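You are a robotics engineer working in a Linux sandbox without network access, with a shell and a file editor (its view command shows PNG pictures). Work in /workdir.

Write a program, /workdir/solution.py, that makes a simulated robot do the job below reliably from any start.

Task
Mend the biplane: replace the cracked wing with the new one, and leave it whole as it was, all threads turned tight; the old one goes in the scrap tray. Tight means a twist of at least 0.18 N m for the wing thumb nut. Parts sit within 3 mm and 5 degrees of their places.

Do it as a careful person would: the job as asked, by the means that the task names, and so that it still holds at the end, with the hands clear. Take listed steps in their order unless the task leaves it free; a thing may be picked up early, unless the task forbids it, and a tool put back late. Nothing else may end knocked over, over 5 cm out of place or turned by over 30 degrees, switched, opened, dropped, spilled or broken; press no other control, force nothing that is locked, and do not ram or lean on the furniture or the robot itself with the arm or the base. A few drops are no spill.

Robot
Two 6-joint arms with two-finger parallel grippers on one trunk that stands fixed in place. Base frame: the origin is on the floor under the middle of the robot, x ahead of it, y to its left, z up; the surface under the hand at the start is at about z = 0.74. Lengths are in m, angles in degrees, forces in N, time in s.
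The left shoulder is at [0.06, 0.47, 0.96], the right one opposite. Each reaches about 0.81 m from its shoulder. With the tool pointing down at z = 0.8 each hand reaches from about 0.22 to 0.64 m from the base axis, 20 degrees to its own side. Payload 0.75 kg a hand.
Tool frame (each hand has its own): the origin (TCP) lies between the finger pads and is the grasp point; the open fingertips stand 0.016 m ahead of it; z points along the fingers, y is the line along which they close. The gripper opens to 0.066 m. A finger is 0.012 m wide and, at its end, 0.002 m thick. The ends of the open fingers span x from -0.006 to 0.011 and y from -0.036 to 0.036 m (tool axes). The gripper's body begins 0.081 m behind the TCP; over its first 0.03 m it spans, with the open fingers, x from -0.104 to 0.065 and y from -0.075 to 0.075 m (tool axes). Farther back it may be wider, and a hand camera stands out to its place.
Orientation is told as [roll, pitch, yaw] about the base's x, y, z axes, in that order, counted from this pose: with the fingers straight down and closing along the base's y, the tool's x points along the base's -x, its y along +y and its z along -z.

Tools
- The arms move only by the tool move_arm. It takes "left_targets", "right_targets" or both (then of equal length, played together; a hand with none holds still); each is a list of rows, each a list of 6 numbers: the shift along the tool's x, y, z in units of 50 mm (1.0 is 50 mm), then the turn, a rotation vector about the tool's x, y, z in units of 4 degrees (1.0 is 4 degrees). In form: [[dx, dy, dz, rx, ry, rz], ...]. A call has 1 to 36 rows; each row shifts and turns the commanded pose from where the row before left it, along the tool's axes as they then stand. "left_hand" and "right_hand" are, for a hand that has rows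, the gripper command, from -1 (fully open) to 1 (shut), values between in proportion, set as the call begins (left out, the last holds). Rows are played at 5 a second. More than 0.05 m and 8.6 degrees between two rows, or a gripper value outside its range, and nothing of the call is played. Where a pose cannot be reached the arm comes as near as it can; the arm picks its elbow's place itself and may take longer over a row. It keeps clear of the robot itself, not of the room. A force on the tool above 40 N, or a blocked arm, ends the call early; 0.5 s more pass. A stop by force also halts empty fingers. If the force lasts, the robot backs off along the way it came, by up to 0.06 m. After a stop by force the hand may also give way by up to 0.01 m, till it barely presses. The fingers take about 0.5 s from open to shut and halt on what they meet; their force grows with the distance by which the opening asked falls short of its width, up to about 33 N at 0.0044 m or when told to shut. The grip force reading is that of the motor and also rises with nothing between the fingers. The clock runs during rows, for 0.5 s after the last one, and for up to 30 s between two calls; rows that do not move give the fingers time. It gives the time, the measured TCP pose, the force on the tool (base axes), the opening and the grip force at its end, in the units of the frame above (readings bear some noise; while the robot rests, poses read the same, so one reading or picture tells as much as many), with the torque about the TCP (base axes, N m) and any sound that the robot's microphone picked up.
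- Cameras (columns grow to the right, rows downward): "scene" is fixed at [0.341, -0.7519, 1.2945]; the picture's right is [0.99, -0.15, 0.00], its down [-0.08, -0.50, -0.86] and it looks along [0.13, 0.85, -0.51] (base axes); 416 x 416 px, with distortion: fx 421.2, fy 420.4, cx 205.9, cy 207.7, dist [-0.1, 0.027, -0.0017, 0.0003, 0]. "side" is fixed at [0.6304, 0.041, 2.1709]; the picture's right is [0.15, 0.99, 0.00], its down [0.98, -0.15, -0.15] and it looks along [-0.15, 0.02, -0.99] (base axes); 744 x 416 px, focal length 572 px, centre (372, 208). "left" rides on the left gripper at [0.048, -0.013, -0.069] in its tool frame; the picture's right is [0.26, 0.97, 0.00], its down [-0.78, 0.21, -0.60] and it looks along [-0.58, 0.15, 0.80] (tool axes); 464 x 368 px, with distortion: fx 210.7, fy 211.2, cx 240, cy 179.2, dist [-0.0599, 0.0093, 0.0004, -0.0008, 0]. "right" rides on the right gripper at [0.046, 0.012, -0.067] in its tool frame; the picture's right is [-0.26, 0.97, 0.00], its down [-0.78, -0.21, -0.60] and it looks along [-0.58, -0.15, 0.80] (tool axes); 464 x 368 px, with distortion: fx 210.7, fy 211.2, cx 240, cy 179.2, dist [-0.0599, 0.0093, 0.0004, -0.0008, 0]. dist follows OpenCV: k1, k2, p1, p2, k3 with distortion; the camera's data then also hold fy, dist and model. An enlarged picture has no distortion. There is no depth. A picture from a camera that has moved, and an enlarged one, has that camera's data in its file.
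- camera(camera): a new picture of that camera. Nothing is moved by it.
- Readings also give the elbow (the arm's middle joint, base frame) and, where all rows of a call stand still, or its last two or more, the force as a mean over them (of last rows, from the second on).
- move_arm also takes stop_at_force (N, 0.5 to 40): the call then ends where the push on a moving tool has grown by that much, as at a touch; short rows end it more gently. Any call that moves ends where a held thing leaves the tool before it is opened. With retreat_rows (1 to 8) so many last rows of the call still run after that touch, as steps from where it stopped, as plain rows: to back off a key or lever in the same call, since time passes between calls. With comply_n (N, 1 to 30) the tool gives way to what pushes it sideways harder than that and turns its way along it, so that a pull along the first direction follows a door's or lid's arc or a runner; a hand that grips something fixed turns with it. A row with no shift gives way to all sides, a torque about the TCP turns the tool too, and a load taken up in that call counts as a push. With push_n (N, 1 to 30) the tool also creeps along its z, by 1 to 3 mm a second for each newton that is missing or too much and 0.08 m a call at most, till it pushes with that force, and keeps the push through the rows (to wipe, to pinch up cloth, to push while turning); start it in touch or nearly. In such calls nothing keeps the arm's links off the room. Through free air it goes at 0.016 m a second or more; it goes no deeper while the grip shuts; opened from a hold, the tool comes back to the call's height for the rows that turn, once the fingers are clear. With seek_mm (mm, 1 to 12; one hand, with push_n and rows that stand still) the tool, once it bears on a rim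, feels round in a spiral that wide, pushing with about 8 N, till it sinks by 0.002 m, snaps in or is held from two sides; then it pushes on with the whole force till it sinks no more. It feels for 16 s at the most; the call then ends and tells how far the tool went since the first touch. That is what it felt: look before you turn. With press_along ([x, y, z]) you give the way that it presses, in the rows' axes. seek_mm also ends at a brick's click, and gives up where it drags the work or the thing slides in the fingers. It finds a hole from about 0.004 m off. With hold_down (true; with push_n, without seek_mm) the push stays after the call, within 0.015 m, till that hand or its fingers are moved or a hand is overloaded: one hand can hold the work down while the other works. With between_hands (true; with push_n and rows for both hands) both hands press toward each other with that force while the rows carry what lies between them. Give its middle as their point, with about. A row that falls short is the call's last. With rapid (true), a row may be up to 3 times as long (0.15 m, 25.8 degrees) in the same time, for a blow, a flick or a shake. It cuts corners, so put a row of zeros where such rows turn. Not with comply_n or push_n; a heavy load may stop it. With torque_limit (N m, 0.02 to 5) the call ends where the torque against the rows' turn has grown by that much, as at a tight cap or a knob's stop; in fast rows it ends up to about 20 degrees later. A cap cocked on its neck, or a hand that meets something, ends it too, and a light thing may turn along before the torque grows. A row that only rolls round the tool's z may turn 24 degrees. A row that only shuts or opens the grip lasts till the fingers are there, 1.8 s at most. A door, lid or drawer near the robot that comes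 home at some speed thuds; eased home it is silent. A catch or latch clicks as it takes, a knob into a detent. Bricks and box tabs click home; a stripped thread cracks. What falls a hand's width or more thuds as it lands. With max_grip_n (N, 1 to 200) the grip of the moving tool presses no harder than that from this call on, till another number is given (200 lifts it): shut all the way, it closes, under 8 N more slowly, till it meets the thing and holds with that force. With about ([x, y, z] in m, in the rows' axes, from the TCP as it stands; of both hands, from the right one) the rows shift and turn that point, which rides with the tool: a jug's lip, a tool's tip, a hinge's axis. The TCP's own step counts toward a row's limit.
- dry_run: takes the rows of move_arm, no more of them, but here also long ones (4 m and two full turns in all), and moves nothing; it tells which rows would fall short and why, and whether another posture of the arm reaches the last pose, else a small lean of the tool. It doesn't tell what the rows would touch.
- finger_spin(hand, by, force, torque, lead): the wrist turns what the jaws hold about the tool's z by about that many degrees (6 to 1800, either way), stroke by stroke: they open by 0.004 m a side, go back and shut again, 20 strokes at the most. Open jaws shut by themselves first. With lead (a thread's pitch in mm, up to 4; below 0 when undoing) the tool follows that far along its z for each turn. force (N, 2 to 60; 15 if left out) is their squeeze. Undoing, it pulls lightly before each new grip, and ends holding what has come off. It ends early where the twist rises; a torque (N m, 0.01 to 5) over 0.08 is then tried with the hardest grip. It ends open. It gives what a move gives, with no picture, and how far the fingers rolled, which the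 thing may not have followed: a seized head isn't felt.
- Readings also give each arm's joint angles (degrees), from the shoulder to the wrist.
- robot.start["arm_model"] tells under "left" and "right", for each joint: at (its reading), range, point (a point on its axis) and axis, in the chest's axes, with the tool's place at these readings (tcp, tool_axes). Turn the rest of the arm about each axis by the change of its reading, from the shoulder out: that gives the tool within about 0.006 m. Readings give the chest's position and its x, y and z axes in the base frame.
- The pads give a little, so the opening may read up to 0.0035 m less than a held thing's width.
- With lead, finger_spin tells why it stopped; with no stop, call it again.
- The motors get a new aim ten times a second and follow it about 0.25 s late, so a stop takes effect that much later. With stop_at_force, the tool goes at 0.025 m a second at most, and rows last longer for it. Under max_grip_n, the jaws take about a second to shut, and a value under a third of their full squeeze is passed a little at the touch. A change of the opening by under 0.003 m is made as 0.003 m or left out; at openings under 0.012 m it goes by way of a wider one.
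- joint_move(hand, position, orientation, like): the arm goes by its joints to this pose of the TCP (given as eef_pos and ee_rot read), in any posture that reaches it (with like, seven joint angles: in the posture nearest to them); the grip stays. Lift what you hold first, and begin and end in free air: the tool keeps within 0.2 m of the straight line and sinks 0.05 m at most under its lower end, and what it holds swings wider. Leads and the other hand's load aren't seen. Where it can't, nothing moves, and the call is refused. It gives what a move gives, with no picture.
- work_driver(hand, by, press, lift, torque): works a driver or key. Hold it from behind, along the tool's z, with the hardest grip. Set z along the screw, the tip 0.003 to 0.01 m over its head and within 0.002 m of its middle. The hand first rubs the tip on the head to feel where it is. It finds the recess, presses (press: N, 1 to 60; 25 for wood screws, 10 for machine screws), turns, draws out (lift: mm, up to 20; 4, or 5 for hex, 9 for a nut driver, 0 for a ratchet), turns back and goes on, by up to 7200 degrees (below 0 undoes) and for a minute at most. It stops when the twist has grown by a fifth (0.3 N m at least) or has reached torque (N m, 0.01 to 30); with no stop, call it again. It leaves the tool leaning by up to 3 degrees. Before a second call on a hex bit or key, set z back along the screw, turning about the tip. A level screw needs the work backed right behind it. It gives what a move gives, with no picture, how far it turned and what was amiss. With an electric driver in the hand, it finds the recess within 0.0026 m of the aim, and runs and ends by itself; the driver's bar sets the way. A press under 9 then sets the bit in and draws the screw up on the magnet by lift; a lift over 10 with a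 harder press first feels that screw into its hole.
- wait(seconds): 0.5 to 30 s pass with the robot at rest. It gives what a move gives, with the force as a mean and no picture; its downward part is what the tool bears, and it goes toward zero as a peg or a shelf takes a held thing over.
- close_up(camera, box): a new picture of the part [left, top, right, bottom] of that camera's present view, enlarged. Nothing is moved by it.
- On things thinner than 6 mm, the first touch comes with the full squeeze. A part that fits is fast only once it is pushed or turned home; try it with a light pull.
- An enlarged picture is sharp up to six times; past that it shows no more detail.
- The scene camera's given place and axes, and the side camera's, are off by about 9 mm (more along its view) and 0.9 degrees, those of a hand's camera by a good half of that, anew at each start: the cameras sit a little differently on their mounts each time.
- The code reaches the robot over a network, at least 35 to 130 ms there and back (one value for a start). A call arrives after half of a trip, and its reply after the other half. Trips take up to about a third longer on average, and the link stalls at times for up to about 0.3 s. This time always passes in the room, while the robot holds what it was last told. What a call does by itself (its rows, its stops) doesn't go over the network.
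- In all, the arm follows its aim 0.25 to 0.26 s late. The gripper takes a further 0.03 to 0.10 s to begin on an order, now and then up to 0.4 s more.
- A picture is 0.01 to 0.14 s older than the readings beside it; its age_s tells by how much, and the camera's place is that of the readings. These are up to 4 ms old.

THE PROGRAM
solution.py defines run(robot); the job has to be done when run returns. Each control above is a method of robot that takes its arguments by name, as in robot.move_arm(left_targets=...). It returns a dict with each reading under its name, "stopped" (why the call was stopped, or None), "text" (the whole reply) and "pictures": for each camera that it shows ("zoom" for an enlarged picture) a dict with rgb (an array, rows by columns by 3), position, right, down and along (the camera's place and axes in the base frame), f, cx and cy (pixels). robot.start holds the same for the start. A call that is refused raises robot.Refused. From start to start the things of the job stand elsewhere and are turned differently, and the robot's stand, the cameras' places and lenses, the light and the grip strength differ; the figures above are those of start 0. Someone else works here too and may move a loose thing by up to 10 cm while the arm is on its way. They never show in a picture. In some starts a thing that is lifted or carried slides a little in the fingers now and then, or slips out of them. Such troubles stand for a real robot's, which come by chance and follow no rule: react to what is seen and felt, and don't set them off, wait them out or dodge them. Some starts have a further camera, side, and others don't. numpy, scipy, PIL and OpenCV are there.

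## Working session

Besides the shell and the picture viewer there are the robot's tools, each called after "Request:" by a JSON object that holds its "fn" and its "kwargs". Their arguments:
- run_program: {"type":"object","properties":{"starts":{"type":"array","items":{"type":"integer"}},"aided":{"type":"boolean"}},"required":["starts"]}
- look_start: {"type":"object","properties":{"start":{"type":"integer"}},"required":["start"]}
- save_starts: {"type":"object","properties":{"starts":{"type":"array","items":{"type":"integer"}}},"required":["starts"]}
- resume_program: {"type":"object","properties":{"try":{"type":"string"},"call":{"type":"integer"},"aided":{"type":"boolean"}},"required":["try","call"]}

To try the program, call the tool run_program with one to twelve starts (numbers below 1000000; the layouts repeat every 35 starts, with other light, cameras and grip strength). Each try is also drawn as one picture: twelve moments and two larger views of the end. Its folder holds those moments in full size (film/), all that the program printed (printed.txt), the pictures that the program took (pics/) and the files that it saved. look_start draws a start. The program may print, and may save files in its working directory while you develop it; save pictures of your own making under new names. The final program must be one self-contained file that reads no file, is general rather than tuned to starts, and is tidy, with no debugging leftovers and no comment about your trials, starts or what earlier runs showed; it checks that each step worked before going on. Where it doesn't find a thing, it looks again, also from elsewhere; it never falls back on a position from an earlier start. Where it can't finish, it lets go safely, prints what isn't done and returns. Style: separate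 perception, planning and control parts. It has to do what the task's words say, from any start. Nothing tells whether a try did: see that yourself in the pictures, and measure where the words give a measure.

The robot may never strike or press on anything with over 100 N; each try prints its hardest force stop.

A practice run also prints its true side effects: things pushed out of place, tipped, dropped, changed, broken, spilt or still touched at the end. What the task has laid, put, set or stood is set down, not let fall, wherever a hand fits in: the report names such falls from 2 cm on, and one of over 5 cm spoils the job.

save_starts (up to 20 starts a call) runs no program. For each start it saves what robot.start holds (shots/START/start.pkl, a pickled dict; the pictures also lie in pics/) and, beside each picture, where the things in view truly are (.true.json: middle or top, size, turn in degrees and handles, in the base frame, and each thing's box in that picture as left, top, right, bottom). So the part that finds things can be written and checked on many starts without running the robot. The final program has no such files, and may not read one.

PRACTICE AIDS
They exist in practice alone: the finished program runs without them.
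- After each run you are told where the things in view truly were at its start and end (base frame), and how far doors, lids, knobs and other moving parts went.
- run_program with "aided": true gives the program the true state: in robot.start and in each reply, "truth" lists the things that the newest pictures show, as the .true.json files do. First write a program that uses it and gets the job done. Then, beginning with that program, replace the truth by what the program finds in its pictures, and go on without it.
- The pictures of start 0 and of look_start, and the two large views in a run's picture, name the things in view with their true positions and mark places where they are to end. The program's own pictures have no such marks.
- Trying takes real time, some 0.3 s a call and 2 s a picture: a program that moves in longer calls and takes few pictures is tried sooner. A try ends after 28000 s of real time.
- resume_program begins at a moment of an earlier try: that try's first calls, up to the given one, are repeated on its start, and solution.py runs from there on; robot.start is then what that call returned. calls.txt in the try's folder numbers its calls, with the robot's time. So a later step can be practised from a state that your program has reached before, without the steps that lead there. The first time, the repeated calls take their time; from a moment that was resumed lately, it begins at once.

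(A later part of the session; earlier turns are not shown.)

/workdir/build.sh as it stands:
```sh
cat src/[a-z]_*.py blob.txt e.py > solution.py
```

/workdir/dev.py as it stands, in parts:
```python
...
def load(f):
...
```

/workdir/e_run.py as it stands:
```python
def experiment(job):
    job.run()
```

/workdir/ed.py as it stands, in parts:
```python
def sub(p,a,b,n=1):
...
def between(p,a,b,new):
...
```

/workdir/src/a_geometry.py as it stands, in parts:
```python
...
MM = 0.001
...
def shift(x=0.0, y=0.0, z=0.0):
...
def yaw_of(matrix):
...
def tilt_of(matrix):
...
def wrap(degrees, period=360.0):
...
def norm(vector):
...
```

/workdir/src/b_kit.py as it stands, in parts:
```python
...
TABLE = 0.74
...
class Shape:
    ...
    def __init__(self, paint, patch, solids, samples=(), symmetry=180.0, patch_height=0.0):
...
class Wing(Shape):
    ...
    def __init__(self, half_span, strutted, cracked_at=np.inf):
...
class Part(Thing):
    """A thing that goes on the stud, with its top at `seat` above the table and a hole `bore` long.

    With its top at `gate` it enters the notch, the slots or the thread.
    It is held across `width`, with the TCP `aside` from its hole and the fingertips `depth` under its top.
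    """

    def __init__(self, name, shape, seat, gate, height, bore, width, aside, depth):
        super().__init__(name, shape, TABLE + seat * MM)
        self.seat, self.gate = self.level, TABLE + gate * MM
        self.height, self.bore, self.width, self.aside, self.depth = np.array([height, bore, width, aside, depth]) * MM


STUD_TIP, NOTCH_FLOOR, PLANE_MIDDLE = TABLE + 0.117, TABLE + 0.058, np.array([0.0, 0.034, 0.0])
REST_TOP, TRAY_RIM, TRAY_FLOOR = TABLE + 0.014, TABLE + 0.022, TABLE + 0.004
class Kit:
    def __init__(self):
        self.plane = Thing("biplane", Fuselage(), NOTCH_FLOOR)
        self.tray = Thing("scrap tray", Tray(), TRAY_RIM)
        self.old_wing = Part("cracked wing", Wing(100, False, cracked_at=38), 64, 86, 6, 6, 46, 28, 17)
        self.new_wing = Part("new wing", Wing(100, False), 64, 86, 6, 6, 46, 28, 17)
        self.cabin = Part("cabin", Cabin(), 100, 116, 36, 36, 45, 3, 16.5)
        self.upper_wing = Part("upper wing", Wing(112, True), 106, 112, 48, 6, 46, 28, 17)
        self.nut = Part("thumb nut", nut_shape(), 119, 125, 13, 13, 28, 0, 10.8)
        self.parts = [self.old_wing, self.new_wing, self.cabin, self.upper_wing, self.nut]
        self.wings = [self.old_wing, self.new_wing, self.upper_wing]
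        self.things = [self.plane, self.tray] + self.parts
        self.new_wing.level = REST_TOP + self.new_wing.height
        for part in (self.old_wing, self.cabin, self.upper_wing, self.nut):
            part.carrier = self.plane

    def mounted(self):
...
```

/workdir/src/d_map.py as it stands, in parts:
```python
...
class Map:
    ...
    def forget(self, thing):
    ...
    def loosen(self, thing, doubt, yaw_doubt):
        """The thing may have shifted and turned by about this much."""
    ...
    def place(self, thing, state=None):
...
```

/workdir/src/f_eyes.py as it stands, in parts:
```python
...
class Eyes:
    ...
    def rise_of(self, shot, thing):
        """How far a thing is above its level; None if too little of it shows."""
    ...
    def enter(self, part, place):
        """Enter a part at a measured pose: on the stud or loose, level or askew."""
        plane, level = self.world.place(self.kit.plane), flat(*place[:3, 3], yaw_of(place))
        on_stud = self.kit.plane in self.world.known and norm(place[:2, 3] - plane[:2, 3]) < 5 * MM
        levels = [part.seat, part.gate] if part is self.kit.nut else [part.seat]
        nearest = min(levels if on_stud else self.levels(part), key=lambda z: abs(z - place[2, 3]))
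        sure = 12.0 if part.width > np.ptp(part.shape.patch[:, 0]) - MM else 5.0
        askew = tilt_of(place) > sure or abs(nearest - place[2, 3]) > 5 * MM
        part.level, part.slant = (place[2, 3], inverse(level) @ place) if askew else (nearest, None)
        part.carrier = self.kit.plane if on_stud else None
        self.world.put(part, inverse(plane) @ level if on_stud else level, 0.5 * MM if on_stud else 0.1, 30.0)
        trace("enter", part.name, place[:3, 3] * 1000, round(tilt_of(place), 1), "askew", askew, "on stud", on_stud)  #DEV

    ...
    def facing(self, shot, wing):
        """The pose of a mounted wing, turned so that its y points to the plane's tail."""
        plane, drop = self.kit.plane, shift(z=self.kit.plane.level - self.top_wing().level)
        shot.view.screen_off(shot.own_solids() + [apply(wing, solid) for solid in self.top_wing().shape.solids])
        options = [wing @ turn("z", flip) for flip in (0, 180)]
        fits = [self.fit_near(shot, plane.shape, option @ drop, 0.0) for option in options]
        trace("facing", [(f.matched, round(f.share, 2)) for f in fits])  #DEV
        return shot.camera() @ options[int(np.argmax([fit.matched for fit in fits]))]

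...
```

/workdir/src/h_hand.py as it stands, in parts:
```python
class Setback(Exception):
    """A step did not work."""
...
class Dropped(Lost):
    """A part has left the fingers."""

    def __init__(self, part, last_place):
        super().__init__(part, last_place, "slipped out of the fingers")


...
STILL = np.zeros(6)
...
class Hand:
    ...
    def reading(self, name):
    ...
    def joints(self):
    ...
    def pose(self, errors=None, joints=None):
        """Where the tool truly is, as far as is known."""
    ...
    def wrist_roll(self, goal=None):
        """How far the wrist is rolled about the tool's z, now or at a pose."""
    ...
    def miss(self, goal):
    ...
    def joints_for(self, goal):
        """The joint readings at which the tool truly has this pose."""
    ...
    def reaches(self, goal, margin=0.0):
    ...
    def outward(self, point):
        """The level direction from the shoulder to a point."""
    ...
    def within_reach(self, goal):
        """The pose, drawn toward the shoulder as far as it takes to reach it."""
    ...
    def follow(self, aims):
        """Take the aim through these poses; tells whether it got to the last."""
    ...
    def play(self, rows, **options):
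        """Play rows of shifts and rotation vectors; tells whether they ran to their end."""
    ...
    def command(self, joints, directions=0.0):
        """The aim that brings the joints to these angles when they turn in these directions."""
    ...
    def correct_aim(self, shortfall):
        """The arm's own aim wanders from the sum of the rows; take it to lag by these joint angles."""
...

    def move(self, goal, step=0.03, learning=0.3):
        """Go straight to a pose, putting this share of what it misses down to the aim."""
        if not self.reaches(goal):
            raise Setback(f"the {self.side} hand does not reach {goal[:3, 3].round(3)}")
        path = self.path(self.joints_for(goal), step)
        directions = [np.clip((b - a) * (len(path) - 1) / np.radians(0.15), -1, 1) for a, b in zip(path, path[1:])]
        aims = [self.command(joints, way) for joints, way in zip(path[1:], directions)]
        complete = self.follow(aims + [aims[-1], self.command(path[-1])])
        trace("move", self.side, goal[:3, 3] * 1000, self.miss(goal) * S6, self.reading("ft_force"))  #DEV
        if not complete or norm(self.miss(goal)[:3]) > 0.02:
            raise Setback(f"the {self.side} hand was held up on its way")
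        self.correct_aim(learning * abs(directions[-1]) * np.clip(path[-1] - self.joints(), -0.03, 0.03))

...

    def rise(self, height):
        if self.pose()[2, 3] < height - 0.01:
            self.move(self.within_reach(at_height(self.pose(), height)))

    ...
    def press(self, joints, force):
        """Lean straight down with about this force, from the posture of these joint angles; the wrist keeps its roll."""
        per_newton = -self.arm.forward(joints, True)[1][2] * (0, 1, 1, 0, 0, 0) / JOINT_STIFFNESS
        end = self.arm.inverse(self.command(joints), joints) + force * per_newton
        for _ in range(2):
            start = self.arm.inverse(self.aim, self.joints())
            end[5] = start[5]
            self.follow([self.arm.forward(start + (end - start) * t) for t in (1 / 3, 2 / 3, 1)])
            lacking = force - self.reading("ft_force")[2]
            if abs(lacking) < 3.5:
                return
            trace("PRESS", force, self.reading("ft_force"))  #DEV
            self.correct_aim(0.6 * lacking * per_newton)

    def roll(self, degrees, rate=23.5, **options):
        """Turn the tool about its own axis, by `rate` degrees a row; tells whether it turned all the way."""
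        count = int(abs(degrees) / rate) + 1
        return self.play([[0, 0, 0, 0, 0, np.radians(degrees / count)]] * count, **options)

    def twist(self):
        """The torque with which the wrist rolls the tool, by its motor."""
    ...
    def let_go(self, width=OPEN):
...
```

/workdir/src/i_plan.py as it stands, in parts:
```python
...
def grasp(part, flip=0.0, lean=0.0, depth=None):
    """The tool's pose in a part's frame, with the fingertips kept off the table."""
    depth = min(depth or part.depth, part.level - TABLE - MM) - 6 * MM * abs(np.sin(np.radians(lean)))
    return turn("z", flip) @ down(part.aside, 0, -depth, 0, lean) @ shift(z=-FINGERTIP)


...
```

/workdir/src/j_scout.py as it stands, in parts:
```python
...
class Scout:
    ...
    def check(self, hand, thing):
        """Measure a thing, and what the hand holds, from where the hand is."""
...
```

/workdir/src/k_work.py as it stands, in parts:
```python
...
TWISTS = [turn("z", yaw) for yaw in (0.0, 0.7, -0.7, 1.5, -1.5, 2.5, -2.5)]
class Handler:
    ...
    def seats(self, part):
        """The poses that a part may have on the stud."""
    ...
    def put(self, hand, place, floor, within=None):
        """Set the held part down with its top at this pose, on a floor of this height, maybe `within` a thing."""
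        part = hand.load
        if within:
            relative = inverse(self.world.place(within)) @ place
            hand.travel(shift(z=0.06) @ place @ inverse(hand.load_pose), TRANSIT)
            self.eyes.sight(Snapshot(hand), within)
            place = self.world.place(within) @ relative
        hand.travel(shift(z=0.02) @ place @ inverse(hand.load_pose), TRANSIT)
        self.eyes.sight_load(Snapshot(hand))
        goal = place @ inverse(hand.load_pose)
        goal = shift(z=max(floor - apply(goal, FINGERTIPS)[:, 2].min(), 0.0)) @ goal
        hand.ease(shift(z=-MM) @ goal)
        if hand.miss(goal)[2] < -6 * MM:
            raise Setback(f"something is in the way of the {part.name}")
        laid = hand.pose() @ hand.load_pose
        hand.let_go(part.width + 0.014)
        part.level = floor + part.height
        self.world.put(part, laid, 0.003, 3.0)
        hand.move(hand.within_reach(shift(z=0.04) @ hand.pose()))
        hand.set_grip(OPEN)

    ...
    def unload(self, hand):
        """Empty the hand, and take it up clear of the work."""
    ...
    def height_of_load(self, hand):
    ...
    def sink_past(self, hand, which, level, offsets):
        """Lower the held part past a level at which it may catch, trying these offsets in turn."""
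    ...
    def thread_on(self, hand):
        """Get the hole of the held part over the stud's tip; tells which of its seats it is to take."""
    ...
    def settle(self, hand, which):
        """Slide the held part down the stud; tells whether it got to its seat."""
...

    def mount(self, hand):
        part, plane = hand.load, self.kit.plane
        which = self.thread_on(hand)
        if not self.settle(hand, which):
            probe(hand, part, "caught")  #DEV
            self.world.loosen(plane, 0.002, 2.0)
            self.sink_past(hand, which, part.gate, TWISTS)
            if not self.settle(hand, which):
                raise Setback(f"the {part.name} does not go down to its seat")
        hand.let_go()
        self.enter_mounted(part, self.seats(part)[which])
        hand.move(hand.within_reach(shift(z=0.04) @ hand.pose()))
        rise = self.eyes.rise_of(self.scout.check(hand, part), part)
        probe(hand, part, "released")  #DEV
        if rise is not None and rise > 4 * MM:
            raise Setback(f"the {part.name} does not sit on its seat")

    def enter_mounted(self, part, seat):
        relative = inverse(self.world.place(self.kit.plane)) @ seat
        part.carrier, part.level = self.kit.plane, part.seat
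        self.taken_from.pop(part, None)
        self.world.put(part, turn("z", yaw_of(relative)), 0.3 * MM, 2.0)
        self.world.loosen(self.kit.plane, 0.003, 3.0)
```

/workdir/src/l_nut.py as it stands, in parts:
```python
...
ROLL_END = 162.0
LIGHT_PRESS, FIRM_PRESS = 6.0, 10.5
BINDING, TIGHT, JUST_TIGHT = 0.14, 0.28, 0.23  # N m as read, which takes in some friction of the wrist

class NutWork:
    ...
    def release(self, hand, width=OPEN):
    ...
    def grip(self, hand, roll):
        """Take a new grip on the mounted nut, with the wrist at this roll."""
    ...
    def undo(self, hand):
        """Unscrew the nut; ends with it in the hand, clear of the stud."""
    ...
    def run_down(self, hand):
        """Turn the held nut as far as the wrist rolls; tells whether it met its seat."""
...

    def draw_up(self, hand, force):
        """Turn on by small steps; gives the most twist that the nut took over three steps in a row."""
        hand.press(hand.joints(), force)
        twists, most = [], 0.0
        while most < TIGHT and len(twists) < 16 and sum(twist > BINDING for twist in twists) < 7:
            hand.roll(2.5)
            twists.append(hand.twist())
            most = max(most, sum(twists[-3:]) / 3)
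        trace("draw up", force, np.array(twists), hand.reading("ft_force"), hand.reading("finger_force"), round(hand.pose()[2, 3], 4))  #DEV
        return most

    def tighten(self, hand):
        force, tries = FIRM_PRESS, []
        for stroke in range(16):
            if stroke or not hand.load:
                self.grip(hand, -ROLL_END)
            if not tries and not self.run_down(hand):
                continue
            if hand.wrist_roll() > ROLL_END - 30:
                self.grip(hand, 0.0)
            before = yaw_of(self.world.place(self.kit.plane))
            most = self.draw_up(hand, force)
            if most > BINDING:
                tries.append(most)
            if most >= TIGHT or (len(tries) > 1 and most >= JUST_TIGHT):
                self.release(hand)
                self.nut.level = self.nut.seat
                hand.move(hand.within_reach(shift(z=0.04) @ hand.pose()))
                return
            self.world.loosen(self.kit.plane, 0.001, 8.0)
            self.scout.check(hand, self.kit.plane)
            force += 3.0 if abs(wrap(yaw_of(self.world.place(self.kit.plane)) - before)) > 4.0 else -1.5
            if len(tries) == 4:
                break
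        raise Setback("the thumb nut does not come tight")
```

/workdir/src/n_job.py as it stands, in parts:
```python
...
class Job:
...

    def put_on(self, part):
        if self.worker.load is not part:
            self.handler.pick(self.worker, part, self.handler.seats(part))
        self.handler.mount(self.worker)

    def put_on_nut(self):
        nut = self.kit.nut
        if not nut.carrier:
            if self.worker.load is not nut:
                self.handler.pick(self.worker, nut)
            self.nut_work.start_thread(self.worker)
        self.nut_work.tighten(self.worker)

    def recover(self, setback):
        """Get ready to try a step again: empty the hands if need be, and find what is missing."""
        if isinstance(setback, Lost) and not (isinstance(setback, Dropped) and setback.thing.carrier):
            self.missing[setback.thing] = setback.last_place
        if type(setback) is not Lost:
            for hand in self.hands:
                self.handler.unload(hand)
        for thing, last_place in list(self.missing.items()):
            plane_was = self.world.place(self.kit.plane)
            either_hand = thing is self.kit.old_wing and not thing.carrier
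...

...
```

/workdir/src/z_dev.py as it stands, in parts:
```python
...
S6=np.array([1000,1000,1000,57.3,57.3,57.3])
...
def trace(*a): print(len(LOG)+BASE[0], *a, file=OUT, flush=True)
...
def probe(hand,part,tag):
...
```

```bash
cd /workdir; cat src/a_geometry.py src/c_vision.py src/d_map.py src/e_chart.py src/z_dev.py; cat ed.py sum.sh st.py
```

```text
import cv2
import numpy as np
from scipy.ndimage import map_coordinates
from scipy.spatial import ConvexHull
from scipy.spatial.transform import Rotation

# =============================================================================
# Geometry helpers. Poses are 4x4 matrices, lengths metres, yaws degrees.
# =============================================================================

MM = 0.001
TOOL_DOWN = np.diag([-1.0, 1.0, -1.0])


def pose(rotation=None, position=(0.0, 0.0, 0.0)):
    matrix = np.eye(4)
    matrix[:3, 3] = position
    if rotation is not None:
        matrix[:3, :3] = rotation
    return matrix


def shift(x=0.0, y=0.0, z=0.0):
    return pose(None, (x, y, z))


def turn(axis, degrees):
    return pose(Rotation.from_euler(axis, degrees, degrees=True).as_matrix())


def flat(x, y, z, yaw):
    """A level pose."""
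    return shift(x, y, z) @ turn("z", yaw)


def down(x, y, z, yaw, lean=0.0):
    """A pose of the tool that points down, leaning about the line along which the fingers close."""
    return flat(x, y, z, yaw) @ turn("y", lean) @ pose(TOOL_DOWN)


def inverse(matrix):
    rotation = matrix[:3, :3].T
    return pose(rotation, -rotation @ matrix[:3, 3])


def apply(matrix, points):
    return np.asarray(points, float) @ matrix[:3, :3].T + matrix[:3, 3]


def from_vector(vector):
    """The pose of a shift and a rotation vector."""
    return pose(cv2.Rodrigues(np.array(vector[3:], float))[0], vector[:3])


def to_vector(matrix):
    return np.r_[matrix[:3, 3], Rotation.from_matrix(matrix[:3, :3]).as_rotvec()]


def difference(goal, now):
    """Shift and rotation vector from one pose to another, in base axes."""
    return np.r_[goal[:3, 3] - now[:3, 3], Rotation.from_matrix(goal[:3, :3] @ now[:3, :3].T).as_rotvec()]


def orthonormal(matrix):
    u, _, v = np.linalg.svd(matrix)
    return u @ v


def yaw_of(matrix):
    return bearing(matrix[:2, 0])


def tilt_of(matrix):
    return float(np.degrees(np.arccos(np.clip(abs(matrix[2, 2]), 0.0, 1.0))))


def at_height(matrix, z):
    return shift(z=z - matrix[2, 3]) @ matrix


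def bearing(vector):
    return float(np.degrees(np.arctan2(vector[1], vector[0])))


def wrap(degrees, period=360.0):
    return (degrees + period / 2) % period - period / 2


def norm(vector):
    return float(np.linalg.norm(vector))


# =============================================================================
# Perception: pictures, and fitting a shape's edges to them
# =============================================================================

PIXEL_NOISE = 0.7
NUDGES = [from_vector(1e-6 * row) for row in np.eye(6)]


class View:
    """One picture with its lens model, and the solids that hide parts of the scene in it."""

    def __init__(self, picture):
        self.rgb = np.asarray(picture["rgb"], np.float32)
        self.height, self.width = self.rgb.shape[:2]
        self.focal = np.array([picture["f"], picture.get("fy", picture["f"])], float)
        self.centre = np.array([picture["cx"], picture["cy"]], float) - 0.5
        self.distortion = np.array(picture.get("dist", np.zeros(5)), float)
        axes = np.array([picture["right"], picture["down"], picture["along"]], float).T
        self.given = pose(orthonormal(axes), picture["position"])
        self.screens = []
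        self._blurred = {}

    def project(self, points):
        """Pixels of points given in the camera's frame."""
        depth = np.maximum(points[..., 2], 1e-3)
        x, y = points[..., 0] / depth, points[..., 1] / depth
        k1, k2, p1, p2, k3 = self.distortion
        r2 = np.minimum(x * x + y * y, 2.5)
        gain = 1 + r2 * (k1 + r2 * (k2 + r2 * k3))
        u = x * gain + 2 * p1 * x * y + p2 * (r2 + 2 * x * x)
        v = y * gain + p1 * (r2 + 2 * y * y) + 2 * p2 * x * y
        return np.stack([u, v], -1) * self.focal + self.centre

    def blurred(self, sigma):
        if sigma not in self._blurred:
            self._blurred[sigma] = cv2.GaussianBlur(self.rgb, (0, 0), sigma)
        return self._blurred[sigma]

    def colours(self, pixels, sigma):
        image, where = self.blurred(sigma), [pixels[..., 1], pixels[..., 0]]
        return np.stack([map_coordinates(image[..., c], where, order=1, mode="nearest") for c in range(3)], -1)

    def indices(self, pixels):
        return (np.clip(np.rint(pixels[..., 1]), 0, self.height - 1).astype(int),
                np.clip(np.rint(pixels[..., 0]), 0, self.width - 1).astype(int))

    def screen_off(self, solids):
        """Take these convex solids, given in the camera's frame, to hide what lies behind them."""
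        self.screens = [ConvexHull(corners).equations - (0, 0, 0, 1.2 * MM) for corners in solids]

    def shows(self, points):
        pixels = self.project(points)
        shown = (pixels > 2).all(-1) & (pixels < (self.width - 3, self.height - 3)).all(-1)
        shown &= (points[..., 2] > 0.01) & (np.linalg.norm(points[..., :2], axis=-1) < 1.6 * points[..., 2])
        short_of_point = 1 - 3 * MM / np.linalg.norm(points, axis=-1)
        for faces in self.screens:
            slope = points @ faces[:, :3].T + 1e-12
            crossing = -faces[:, 3] / slope
            enters = np.where(slope < 0, crossing, 0.0).max(-1)
            leaves = np.where(slope > 0, crossing, 1.0).min(-1)
            shown &= enters >= np.minimum(leaves, short_of_point)
        return shown


def find_edges(view, edges, placed, reach, sigma):
    """Look along each sample's normal for its edge: the pixels, the normals, and which were found."""
    points, rotation = apply(placed, edges[:, :3]), placed[:3, :3]
    pixels = view.project(points)
    tangents = view.project(points + 1e-4 * edges[:, 3:6] @ rotation.T) - pixels
    normals = np.c_[-tangents[:, 1], tangents[:, 0]]
    normals /= np.linalg.norm(normals, axis=1)[:, None] + 1e-12
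    sides = view.project(points + 1e-4 * edges[:, 6:9] @ rotation.T) - pixels
    normals *= np.where((sides * normals).sum(1) < 0, -1.0, 1.0)[:, None]
    steps = np.arange(-reach - 1, reach + 1.01, 0.5)
    profile = (view.colours(pixels[:, None] + steps[:, None] * normals[:, None], sigma) * edges[:, None, 9:12]).sum(-1)
    slope, steps = profile[:, 2:] - profile[:, :-2], steps[1:-1]
    peaks = (slope[:, 1:-1] >= slope[:, :-2]) & (slope[:, 1:-1] >= slope[:, 2:])
    best = 1 + np.argmax(peaks * slope[:, 1:-1] * (1 - 0.3 * (steps[1:-1] / reach) ** 2), 1)
    before, peak, after = (slope[np.arange(len(best)), best + k] for k in (-1, 0, 1))
    offset = steps[best] + 0.25 * np.clip((before - after) / np.minimum(before - 2 * peak + after, -1e-6), -2, 2)
    found = (peak > 3.0 / max(sigma, 1.0)) & (peak >= before) & (peak >= after)
    return pixels + offset[:, None] * normals, normals, found


def shown_edges(view, shape, placed):
    edges = shape.edges(inverse(placed)[:3, 3])
    return edges[view.shows(apply(placed, edges[:, :3]))]


class Fit:
    """A shape's pose in a camera's frame, and how well the picture bears it out along x and along y."""

    def __init__(self, placed, information, edges, matched):
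        self.placed, self.information, self.matched = placed, information, int(matched.sum())
        groups = [abs(edges[:, 3 + axis]) < 0.7 for axis in (0, 1)]
        self.share = min(matched[group].sum() / (group.sum() + 3) for group in groups)
        self.good = self.share > 0.55 and self.matched >= 25


def fit_edges(view, shape, guess, spread, prior=None, reaches=(8, 4, 2.5, 2, 2)):
    """Move a shape, within about `spread` of `prior` in its own axes, till its edges lie on those in the view."""
    prior = guess if prior is None else prior
    stiffness = 1 / np.asarray(spread, float) ** 2
    placed = guess
    for reach in reaches:
        edges = shown_edges(view, shape, placed)
        pixels, normals, found = find_edges(view, edges, placed, reach, 1.5 if reach > 6 else 1.0 if reach > 3 else 0.7)

        def residuals(at):
            return ((view.project(apply(at, edges[:, :3])) - pixels) * normals).sum(1)

        for iteration in range(4):
            error = residuals(placed)
            jacobian = np.stack([(residuals(placed @ nudge) - error) / 1e-6 for nudge in NUDGES], 1)
            scale = max(reach * 0.5 ** (iteration + 1), 0.5)
            weight = found / (1 + (error / scale) ** 2) ** 2 / PIXEL_NOISE ** 2
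            information = jacobian.T @ (jacobian * weight[:, None])
            pull = jacobian.T @ (weight * error) + stiffness * to_vector(inverse(prior) @ placed)
            placed = placed @ from_vector(-np.linalg.solve(information + np.diag(stiffness), pull))
    return Fit(placed, information, edges, found & (abs(residuals(placed)) < 1.0))


def search_edges(view, shape, guess, shifts, yaws=(0.0,), gap=2 * MM):
    """The best of a grid of shifts and yaws of a shape, by the contrast across its edges."""
    edges = shown_edges(view, shape, guess)
    edges = edges[::max(1, len(edges) // 100)]
    size = gap * view.focal[0] / max(norm(guess[:3, 3]), 0.05)
    image = view.blurred(round(max(0.7, 0.4 * size), 1))
    best_score, best = -np.inf, guess
    for yaw in yaws:
        turned = turn("z", yaw)
        points = apply(turned, edges[:, :3])[None] + shifts[:, None]
        across = gap * apply(turned, edges[:, 6:9])
        strong, weak = (image[view.indices(view.project(apply(guess, points + s * across)))] for s in (1, -1))
        scores = np.clip(((strong - weak) * edges[:, 9:12]).sum(-1), -30, 40).sum(1)
        k = int(np.argmax(scores))
        if scores[k] > best_score:
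            best_score, best = scores[k], guess @ shift(*shifts[k]) @ turned
    return best


def grid(radius, step, heights=(0.0,)):
    line = np.arange(-round(radius / step), round(radius / step) + 1) * step
    return np.array([(x, y, z) for x in line for y in line for z in heights])


def find_mount(view, opening, nominal):
    """Where a hand's camera truly sits in its tool's frame, from the outline of the fingers."""
    fingers = Fingers(opening)
    guess = search_edges(view, fingers, inverse(nominal), grid(14 * MM, MM, np.arange(-15, 16, 3) * MM), gap=MM)
    fit = fit_edges(view, fingers, guess, [0.02] * 3 + [0.005] * 3, reaches=(5, 3, 2, 2))
    return inverse(fit.placed)


# =============================================================================
# Perception: where the things are, and how far the arms' readings are off
# =============================================================================

SIDES = ("left", "right")
ARM_DOUBT = np.r_[np.radians([0.7, 1.0, 1.2, 2.0, 2.0, 2.0]), [0.0008] * 3, np.radians([0.5, 0.5, 0.5])]
SIGHTING_NOISE = np.r_[[0.00025] * 3, np.radians([0.15, 0.15, 0.1])]
DRIFT_PER_METRE = 0.25


class Map:
    """A Kalman filter over the errors of both arms and the places (x, y, yaw) of the things.

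    The place of a mounted part counts from the thing that carries it.
    """

    def __init__(self, things):
        self.slots = {side: np.arange(12) + 12 * k for k, side in enumerate(SIDES)}
        self.slots.update({thing: np.arange(3) + 24 + 3 * k for k, thing in enumerate(things)})
        self.state = np.zeros(24 + 3 * len(things))
        self.covariance = np.diag(np.r_[ARM_DOUBT, ARM_DOUBT, np.zeros(3 * len(things))] ** 2)
        self.known, self.last_seen_from = [], {}

    def arm_errors(self, side):
        return self.state[self.slots[side]]

    def put(self, thing, place, doubt=0.03, yaw_doubt=15.0):
        """Enter a thing, forgetting what was known of it."""
        slot = self.slots[thing]
        self.state[slot] = place[0, 3], place[1, 3], np.radians(yaw_of(place))
        self.covariance[slot, :] = self.covariance[:, slot] = 0
        self.loosen(thing, doubt, yaw_doubt)
        if thing not in self.known:
            self.known.append(thing)

    def forget(self, thing):
        if thing in self.known:
            self.known.remove(thing)

    def loosen(self, thing, doubt, yaw_doubt):
        """The thing may have shifted and turned by about this much."""
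        slot = self.slots[thing]
        self.covariance[slot, slot] += np.array([doubt, doubt, np.radians(yaw_doubt)]) ** 2

    def offset(self, thing, state=None):
        x, y, yaw = (self.state if state is None else state)[self.slots[thing]]
        return flat(x, y, 0.0, np.degrees(yaw))

    def place(self, thing, state=None):
        base = self.offset(thing.carrier, state) if thing.carrier else np.eye(4)
        level = base @ self.offset(thing, state) @ shift(z=thing.level)
        return level if thing.slant is None else level @ thing.slant

    def seen_in(self, shot, thing, state=None):
        """The thing's pose in the frame of the camera that took a snapshot."""
        state = self.state if state is None else state
        return inverse(shot.camera(state[self.slots[shot.side]])) @ self.place(thing, state)

    def drift(self, shot):
        """An arm's errors change as it goes to another posture."""
        arm, here = self.slots[shot.side], shot.camera(np.zeros(12))
        way = difference(here, self.last_seen_from.get(shot.side, here))
        self.last_seen_from[shot.side] = here
        self.covariance[arm, arm] += (ARM_DOUBT * DRIFT_PER_METRE * (norm(way[:3]) + 0.1 * norm(way[3:]))) ** 2

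    def update(self, shot, thing, fit, most_surprise):
        """Take in a sighting of a level thing, unless it is too far from what was expected."""
        self.drift(shot)
        noise = np.linalg.inv(fit.information + np.eye(6)) + np.diag(SIGHTING_NOISE ** 2)
        involved = np.concatenate([self.slots[key] for key in (shot.side, thing, thing.carrier) if key])

        def miss(state):
            return to_vector(inverse(fit.placed) @ self.seen_in(shot, thing, state))

        state = self.state
        for _ in range(3):
            error, jacobian = miss(state), np.zeros((6, len(state)))
            for k in involved:
                jacobian[:, k] = (miss(state + 1e-6 * np.eye(len(state))[k]) - error) / 1e-6
            innovation = -error - jacobian @ (self.state - state)
            spread = jacobian @ self.covariance @ jacobian.T + noise
            gain = self.covariance @ jacobian.T @ np.linalg.inv(spread)
            state = self.state + gain @ innovation
        surprise = innovation @ np.linalg.solve(spread, innovation)
        trace("update", thing.name, fit.matched, round(fit.share, 2), innovation * S6, round(surprise, 1))  #DEV
        if surprise > most_surprise:
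            return False
        self.state, self.covariance = state, self.covariance - gain @ spread @ gain.T
        return True


# =============================================================================
# Perception: the table from above, by colour
# =============================================================================

CELL = 4 * MM
CELLS = np.stack(np.meshgrid(np.arange(0.10, 0.92, CELL), np.arange(-0.80, 0.88, CELL), indexing="ij"), -1)
UNSEEN, OTHER, BARE, PALE = 0, 1, 2, 3
PAINTS = {"yellow": 4, "red": 5, "orange": 6}


def classify(view):
    """Sort the pixels by their colour, taking that of the table in the same picture as the measure."""
    red, green, blue = np.moveaxis(view.blurred(0.7), -1, 0)
    hue, saturation = (green - blue) / np.maximum(red - blue, 1), (red - blue) / np.maximum(red, 1)
    brown = (red > 60) & (hue > 0.3) & (hue < 0.5) & (saturation > 0.25) & (saturation < 0.62)
    labels = np.full(red.shape, OTHER, np.uint8)
    if brown.sum() < 500:
        return labels
    hue, saturation, light = hue - np.median(hue[brown]), saturation - np.median(saturation[brown]), red / np.median(red[brown])
    labels[(abs(hue) < 0.055) & (abs(saturation) < 0.12) & (light > 0.55) & (light < 1.4)] = BARE
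    labels[(saturation < -0.2) & (light > 0.85)] = PALE
    vivid = (saturation > 0.12) & (light > 0.6)
    labels[vivid & (hue > 0.15)] = PAINTS["yellow"]
    labels[vivid & (hue < -0.22)] = PAINTS["red"]
    labels[vivid & (hue >= -0.22) & (hue < -0.03) & (saturation > 0.18)] = PAINTS["orange"]
    return labels


def stencil(polygon, yaw, margin=0.0):
    """A polygon, turned and widened, as a kernel of cells about its origin."""
    half = int((np.linalg.norm(polygon, axis=1).max() + 0.03) / CELL)
    corners = polygon @ turn("z", yaw)[:2, :2].T / CELL + half
    fine = np.zeros((4 * (2 * half + 1),) * 2, np.uint8)
    corners = np.rint(4 * corners[:, ::-1] + 1.5).astype(np.int32)
    cv2.fillPoly(fine, [corners], 1)
    if margin:
        cv2.polylines(fine, [corners], True, 1, int(8 * margin / CELL))
    return cv2.resize(fine.astype(np.float32), None, fx=0.25, fy=0.25, interpolation=cv2.INTER_AREA)


class Snapshot:
    """A picture from a hand's camera, with the posture in which it was taken."""

    def __init__(self, hand):
        self.hand, self.side, self.joints = hand, hand.side, hand.joints()
        self.fingers = [apply(inverse(hand.mount), solid) for solid in Fingers(hand.reading("width")).solids]
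        self.load, self.load_pose = hand.load, hand.load_pose
        self.view = hand.link.picture(hand.side)
        self._labels = None

    def camera(self, errors=None):
        return self.hand.pose(errors, self.joints) @ self.hand.mount

    def own_solids(self):
        """The fingers and what they hold, in the camera's frame."""
        held = self.load.shape.solids if self.load else []
        return self.fingers + [apply(inverse(self.hand.mount) @ self.load_pose, solid) for solid in held]

    def chart(self, z):
        """The colour that shows at each cell of a level plane."""
        if self._labels is None:
            self._labels = classify(self.view)
        camera = self.camera()
        points = apply(inverse(camera), np.dstack([CELLS, np.full(CELLS.shape[:2], z)]))
        near = np.linalg.norm(points, axis=-1) < 2.8 * (camera[2, 3] - z)
        labels = self._labels[self.view.indices(self.view.project(points[near]))]
        chart = np.full(near.shape, UNSEEN, np.uint8)
        chart[near] = np.where(self.view.shows(points[near]), labels, UNSEEN)
        return chart


def find_patches(chart, shape, count=2):
    """Where the shape's patch of paint stands out from its surroundings: score, x, y and yaw of the best places."""
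    painted = chart == PAINTS[shape.paint]
    inside = np.where(painted, 1.0, np.where(chart == UNSEEN, 0.0, -0.6)).astype(np.float32)
    around = np.select([painted | (chart == PALE), chart == BARE, chart == OTHER], [-1.0, 1.0, 0.5]).astype(np.float32)
    yaws, scores = np.arange(0.0, shape.symmetry, 6.0), []
    for yaw in yaws:
        body = stencil(shape.patch, yaw)
        ring = stencil(shape.patch, yaw, 12 * MM) - stencil(shape.patch, yaw, 3 * MM)
        fill = cv2.filter2D(inside, -1, body / body.sum(), borderType=cv2.BORDER_CONSTANT)
        frame = cv2.filter2D(around, -1, ring / ring.sum(), borderType=cv2.BORDER_CONSTANT)
        scores.append(np.where(fill > 0.25, fill + frame, 0.0))
    best, best_yaw = np.max(scores, 0), yaws[np.argmax(scores, 0)]
    found = []
    while len(found) < count and best.max() > 0.6:
        cell = np.unravel_index(np.argmax(best), best.shape)
        found.append((float(best[cell]), *CELLS[cell], best_yaw[cell]))
        best[np.linalg.norm(CELLS - CELLS[cell], axis=-1) < 0.05] = 0
    return found


def chart_heights(charts):
    """A rough height above the table for each cell: none where it shows bare, much where something pale stands."""
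    charts = np.array(charts)
    bare = ((charts == BARE).sum(0) > 0.45 * (charts != UNSEEN).sum(0)).astype(np.uint8)
    for operation, size in ((cv2.MORPH_CLOSE, 3), (cv2.MORPH_OPEN, 7)):
        bare = cv2.morphologyEx(bare, operation, np.ones((size, size), np.uint8))
    pale = ((charts == PALE).any(0) & (bare == 0)).astype(np.uint8)
    for operation, size in ((cv2.MORPH_OPEN, 3), (cv2.MORPH_CLOSE, 21)):
        pale = cv2.morphologyEx(pale, operation, np.ones((size, size), np.uint8))
    return np.where(pale > 0, 0.3, np.where(bare > 0, 0.0, 0.03)).astype(np.float32)


import pickle, sys, time, io, zlib, base64
np.set_printoptions(precision=2, suppress=True, linewidth=200)
S6=np.array([1000,1000,1000,57.3,57.3,57.3])
LOG = []; BASE=[0]; TRUTH = {}; FIRST=[0]; LAST=[99]; AIDED=[False]; BLOB=None
OUT = open('out.txt', 'w')
def trace(*a): print(len(LOG)+BASE[0], *a, file=OUT, flush=True)
_call = Link.call
def _logged(self, name, **k):
    r = _call(self, name, **k)
    keep = dict(r) if name=='camera' else {a:b for a,b in r.items() if a!='pictures'}
    LOG.append((len(LOG) + 1+BASE[0], name, k, keep, {a: b for a, b in self.readings.items() if a != 'pictures'}))
    for t in r.get('truth') or []:
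        if 'centre' in t: TRUTH[t['name']] = t
    x=extra(r) if name=='move_arm' else ''
    if any(w in x.lower() for w in('sound','heard','thud','click','crack')): trace('TEXT',x)
    return r
Link.call = _logged
NAMES={'biplane':'biplane fuselage','cabin':'red cabin block','thumb nut':'wing thumb nut'}
def truth(name):
    t = TRUTH[NAMES.get(name,name)]; return flat(t['centre'][0], t['centre'][1], t['foot_top_z'][1], t['yaw'])
def extra(r):
    return ' | '.join(l for l in r['text'].split('\n') if not l.startswith(('left_', 'right_', 'chest', 'time', 'left joints', 'right joints')))
def tt(*names): trace('   truth',[(n,TRUTH[n]['centre'],TRUTH[n]['yaw'],TRUTH[n]['tilt']) for n in names or TRUTH if n in TRUTH])
def probe(hand,part,tag):
    if not AIDED[0]: return
    hand.link.picture(hand.side)
    t=TRUTH.get(NAMES.get(part.name,part.name));f=TRUTH.get('biplane fuselage')
    if t and f:
        F=flat(*f['centre'],f['yaw']);d=apply(inverse(F),t['centre'])*1000-(0,-33.6,0)
        trace('PROBE',tag,part.name,'off',d[:2].round(1),'z',t['foot_top_z'],'yaw',wrap(t['yaw']-f['yaw'],180),'tilt',t['tilt'],'plane',f['centre'],f['yaw'],f['tilt'])
class Dump(pickle.Pickler):
    def persistent_id(self,o):
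        if isinstance(o,type) and globals().get(o.__name__) is o and o.__module__==Job.__module__: return o.__name__
        if o is self.robot: return 'robot'
        if isinstance(o,dict) and 'rgb' in o: return 'none'
class Load(pickle.Unpickler):
    def persistent_load(self,n): return self.robot if n=='robot' else None if n=='none' else globals()[n]
def skip(job,number,name):
    if number<FIRST[0] or number>LAST[0]: return True
    trace('=====',number,name,'t',job.link.readings['time'])
    f=open(f'ck_{number}.pkl','wb');pickle.dump((len(LOG)+BASE[0],number),f);d=Dump(f);d.robot=job.link.robot;d.dump((job,TRUTH));f.close()
    return False
def report_found(job,thing):
    p=job.world.place(thing);t=TRUTH.get(NAMES.get(thing.name,thing.name),{})
    trace('FOUND',thing.name,p[:3,3]*1000,round(yaw_of(p)),round(tilt_of(p)),'truth',[t.get(k) for k in('centre','yaw','tilt','foot_top_z')])
def run(robot):
    AIDED[0]='truth' in robot.start
    for t in robot.start.get('truth', []):
        if 'centre' in t: TRUTH[t['name']] = t
    try:
        if BLOB:
            f=io.BytesIO(zlib.decompress(base64.b64decode(BLOB)));BASE[0],FIRST[0]=pickle.load(f);l=Load(f);l.robot=robot;job,T=l.load();job.link.readings=robot.start
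            for k,v in T.items(): TRUTH.setdefault(k,v)
        else: job=Job(robot)
        experiment(job)
    except Exception:
        import traceback; trace(traceback.format_exc()); print('EXC',traceback.format_exc().split('\n')[-2])
    finally: pickle.dump((robot.start, LOG), open('log.pkl', 'wb'))
def sub(p,a,b,n=1):
    p=__import__('glob').glob(f'src/{p}_*.py')[0];s=open(p).read()
    assert a in s,(p,a)
    open(p,'w').write(s.replace(a,b) if n==0 else s.replace(a,b,n))
def between(p,a,b,new):
    p=__import__('glob').glob(f'src/{p}_*.py')[0];s=open(p).read();i=s.index(a);j=s.index(b,i) if b else len(s)
    open(p,'w').write(s[:i]+new+s[j:])
# usage: sh sum.sh RUNGLOB [extra grep -v pattern]
for x in runs/$1*; do echo "== $x"; grep -v -E " move | update | servo [0-9]| load |guess|facing|spot${2:+|$2}" $x/out.txt | grep -v -E '^ +(File|[~^]|[a-z])' | cut -c1-190; done
# servo statistics and outcome lines of runs
import sys,glob,re,numpy as np
for d in sorted(glob.glob(f'runs/{sys.argv[1]}*')):
    t=open(d+'/out.txt').read()
    ok=[int(x) for x in re.findall(r' servo (\d+) ',t)];bad=len(re.findall('servo FAILED',t))
    print(d[5:],'servo',len(ok),'mean %.1f'%np.mean(ok or [0]),'failed',bad,'| lined',''.join(re.findall(r'lined up (\d)',t)),'| blocked',len(re.findall('PROBE blocked',t)),'caught',len(re.findall('PROBE caught',t)),'| press',len(re.findall('PRESS',t)),'| rises',[round(float(x),1) for x in re.findall(r'rise of .* (\S+)\n',t)],'| tray',re.findall(r'in tray (.*)',t),'| draw',[np.array(x.split(),float)[-3:].mean().round(2).item() for x in re.findall(r'draw up \S+ \[(.*?)\]',t)])
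```

```bash
cd /workdir; rm -rf old/src_ctx4; cp -r src old/src_ctx4; cat > tmp/edit1.py <<'EOF'
import sys; sys.path.insert(0,'.')
from ed import *
# hand
between('h','    def move(self, goal, step=0.03','    def rise(self', '''    def glide(self, goal, step, learning):
        """Go straight to a pose, putting this share of what it misses down to the aim; tells whether it got near."""
        if not self.reaches(goal):
            raise Setback(f"the {self.side} hand does not reach {goal[:3, 3].round(3)}")
        path = self.path(self.joints_for(goal), step)
        directions = [np.clip((b - a) * (len(path) - 1) / np.radians(0.15), -1, 1) for a, b in zip(path, path[1:])]
        aims = [self.command(joints, way) for joints, way in zip(path[1:], directions)]
        arrived = self.follow(aims + [aims[-1], self.command(path[-1])]) and norm(self.miss(goal)[:3]) < 0.02
        trace("move", self.side, goal[:3, 3] * 1000, self.miss(goal) * S6, self.reading("ft_force"))  #DEV
        if arrived:
            self.correct_aim(learning * abs(directions[-1]) * np.clip(path[-1] - self.joints(), -0.03, 0.03))
        return arrived

    def move(self, goal, step=0.03, learning=0.3):
        """Go to a pose through free air."""
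        if not self.glide(goal, step, learning):
            raise Setback(f"the {self.side} hand was held up on its way")

    def ease(self, goal, step=0.005):
        """Go slowly toward a pose, as far as what the tool or its load meets will let it."""
        self.glide(goal, step, learning=0.0)

''')
sub('h','''            lacking = force - self.reading("ft_force")[2]
            if abs(lacking) < 3.5:
                return
            trace("PRESS", force, self.reading("ft_force"))  #DEV''','''            lacking = force - self.push()
            if abs(lacking) < 4.5:
                return
            trace("PRESS", force, self.push(), self.reading("ft_force"))  #DEV''')
sub('h','''    def roll(self, degrees, rate=23.5, **options):
        """Turn the tool about its own axis, by `rate` degrees a row; tells whether it turned all the way."""
        count = int(abs(degrees) / rate) + 1
        return self.play([[0, 0, 0, 0, 0, np.radians(degrees / count)]] * count, **options)
''','''    def push(self):
        """How hard the tool presses down, less the shoulder's friction, which also reads as an outward force."""
        force = np.array(self.reading("ft_force"))
        return force[2] - 0.3 * force @ self.outward(self.pose()[:3, 3])

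    def roll(self, degrees, rate=23.5, rests=0, **options):
        """Turn the tool about its own axis, by `rate` degrees a row; tells whether it turned all the way."""
        count = int(abs(degrees) / rate) + 1
        return self.play([[0, 0, 0, 0, 0, np.radians(degrees / count)]] * count + [STILL] * rests, **options)
''')
# kit
sub('b','''    It is held across `width`, with the TCP `aside` from its hole and the fingertips `depth` under its top.
    """
''','''    It is held across `width`, with the TCP `aside` from its hole and the fingertips `depth` under its top,
    but no lower than the one of its `floors` that it lies on.
    """
''')
sub('b','''np.array([height, bore, width, aside, depth]) * MM
''','''np.array([height, bore, width, aside, depth]) * MM
        self.floors = [TABLE]
''')
sub('b','119, 125, 13, 13, 28, 0, 10.8)','119, 125, 13, 13, 28, 0, 15)')
sub('b','''        self.new_wing.level = REST_TOP + self.new_wing.height
''','''        self.new_wing.level = REST_TOP + self.new_wing.height
        self.old_wing.floors.append(TRAY_FLOOR)
        self.nut.floors.append(self.upper_wing.seat + 1.2 * MM)
''')
sub('i','''with the fingertips kept off the table."""
    depth = min(depth or part.depth, part.level - TABLE - MM)''','''with the fingertips kept off what it lies on."""
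    floor = max([z for z in part.floors if z < part.level - part.height + 2 * MM], default=TABLE)
    depth = min(depth or part.depth, part.level - floor - MM)''')
# eyes
sub('f','[fit.matched for fit in fits]','[fit.matched * (fit.share + 0.1) for fit in fits]')
sub('f','''        askew = tilt_of(place) > sure or abs(nearest - place[2, 3]) > 5 * MM
''','''        askew = tilt_of(place) > sure or abs(nearest - place[2, 3]) > (3.5 * MM if on_stud else 5 * MM)
''')
# work
sub('k','''        if hand.miss(goal)[2] < -6 * MM:
            raise Setback(f"something is in the way of the {part.name}")
''','')
between('k','    def mount(self, hand):','    def enter_mounted','''    def work_past_gate(self, hand, which):
        """Try the held part at slight turns where it has caught on its way down; tells whether it got to its seat."""
        part = hand.load
        probe(hand, part, "caught")  #DEV
        if self.height_of_load(hand) < part.gate - 3 * MM:
            return False
        self.world.loosen(self.kit.plane, 0.002, 2.0)
        try:
            self.sink_past(hand, which, part.gate, TWISTS)
        except Dropped:
            raise
        except Setback:
            return False
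        return self.settle(hand, which)

    def mount(self, hand):
        """Thread the held part on the stud, and let go of it as far down as it goes."""
        part = hand.load
        which = self.thread_on(hand)
        seated = self.settle(hand, which) or self.work_past_gate(hand, which)
        seat = self.seats(part)[which]
        hand.let_go()
        self.enter_mounted(part, seat)
        hand.move(hand.within_reach(shift(z=0.04) @ hand.pose()))
        if not seated or (self.eyes.rise_of(self.scout.check(hand, part), part) or 0.0) > 4 * MM:
            probe(hand, part, "unseated")  #DEV
            part.carrier = None
            raise Dropped(part, seat, "may not sit on its seat")
        probe(hand, part, "released")  #DEV

''')
sub('h','''    def __init__(self, part, last_place):
        super().__init__(part, last_place, "slipped out of the fingers")
''','''    def __init__(self, part, last_place, why="slipped out of the fingers"):
        super().__init__(part, last_place, why)
''')
sub('h','"""A part has left the fingers."""','"""A part has left the fingers, and it is not known how it lies."""')
# nut
sub('l','BINDING, TIGHT, JUST_TIGHT = 0.14, 0.28, 0.23','BINDING, TIGHT, VERY_TIGHT = 0.14, 0.24, 0.3')
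between('l','    def draw_up(self',None,'''    def draw_up(self, hand, force):
        """Turn on by small steps, resting after each; gives the most twist that the nut took."""
        hand.press(hand.joints(), force)
        twists = [0.0]
        while twists[-1] < VERY_TIGHT and len(twists) < 16 and sum(twist > BINDING for twist in twists) < 9:
            hand.roll(4.0, rests=5)
            twists.append(hand.twist())
            if hand.reading("width") < self.nut.width - 2.2 * MM:
                break
        trace("draw up", force, np.array(twists), hand.reading("ft_force"), hand.reading("finger_force"), hand.reading("width"), round(hand.pose()[2, 3], 4))  #DEV
        return max(twists)

    def tighten(self, hand):
        """Run the nut down, and draw it up till it takes the full twist also with a new grip."""
        plane, force, draws, heading = self.kit.plane, FIRM_PRESS, [], None
        for stroke in range(16):
            if stroke or not hand.load:
                self.grip(hand, -ROLL_END)
            if draws and abs(wrap(yaw_of(self.world.place(plane)) - heading)) > 4.0:
                force += 3.0
            if not draws and not self.run_down(hand):
                continue
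            if hand.wrist_roll() > ROLL_END - 60:
                self.grip(hand, 0.0)
            heading = yaw_of(self.world.place(plane))
            most = self.draw_up(hand, force)
            self.world.loosen(plane, 0.001, 8.0)
            if most > BINDING:
                self.nut.level = self.nut.seat
                draws.append(most)
            if len(draws) > 1 and (most >= TIGHT or max(draws) >= VERY_TIGHT):
                self.release(hand)
                hand.move(hand.within_reach(shift(z=0.04) @ hand.pose()))
                return
            if len(draws) == 4:
                break
        raise Setback("the thumb nut does not come tight")


''')
# job
sub('n','''    def put_on(self, part):
        if self.worker.load is not part:
''','''    def put_on(self, part):
        if part.carrier and part.slant is None:
            return
        if self.worker.load is not part:
''')
between('n','        if isinstance(setback, Lost) and not','        for thing, last_place in list','''        if isinstance(setback, Dropped) and not setback.thing.carrier:
            self.world.put(setback.thing, setback.last_place)
            self.world.forget(setback.thing)
        if type(setback) is Lost or isinstance(setback, Dropped) and not setback.thing.carrier:
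            self.missing[setback.thing] = setback.last_place
        for hand in self.hands:
            if type(setback) is not Lost or hand.load and hand.load.carrier:
                self.handler.unload(hand)
''')
EOF
python3 tmp/edit1.py && cp e_run.py e.py && : > blob.txt && sh build.sh && python3 lint.py; grep -n "nut.depth\|\.depth" src/*.py
```

```text
undefined {}
unused ['persistent_id', 'persistent_load', 'sys', 'time', 'truth', 'tt']
src/b_kit.py:227:        self.height, self.bore, self.width, self.aside, self.depth = np.array([height, bore, width, aside, depth]) * MM
src/i_plan.py:28:    depth = min(depth or part.depth, part.level - floor - MM) - 6 * MM * abs(np.sin(np.radians(lean)))
```

```bash
cd /workdir; cat > tmp/edit2.py <<'EOF'
import sys; sys.path.insert(0,'.')
from ed import *
sub('l','''                hand.move(hand.within_reach(shift(z=0.04) @ hand.pose()))
                return
            if len(draws) == 4:
                break
        raise Setback("the thumb nut does not come tight")
''','''                hand.move(hand.within_reach(shift(z=0.04) @ hand.pose()))
                return
            if len(draws) == 4:
                break
        raise Setback("the thumb nut does not come tight")

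    def check_seat(self, hand):
        """See that the nut has come tight on the wing; if it has bound on its way, take it off again."""
        rise = self.eyes.rise_of(self.scout.check(hand, self.kit.plane), self.nut) or 0.0
        if rise > 3.5 * MM:
            self.nut.level = min(self.nut.seat + rise, self.nut.gate)
            self.undo(hand)
            raise Setback("the thumb nut bound before its seat")
''')
sub('n','''        self.nut_work.tighten(self.worker)
''','''        self.nut_work.tighten(self.worker)
        self.nut_work.check_seat(self.worker)
''')
EOF
python3 tmp/edit2.py && sh build.sh && python3 lint.py
```

```text
undefined {}
unused ['persistent_id', 'persistent_load', 'sys', 'time', 'truth', 'tt']
```

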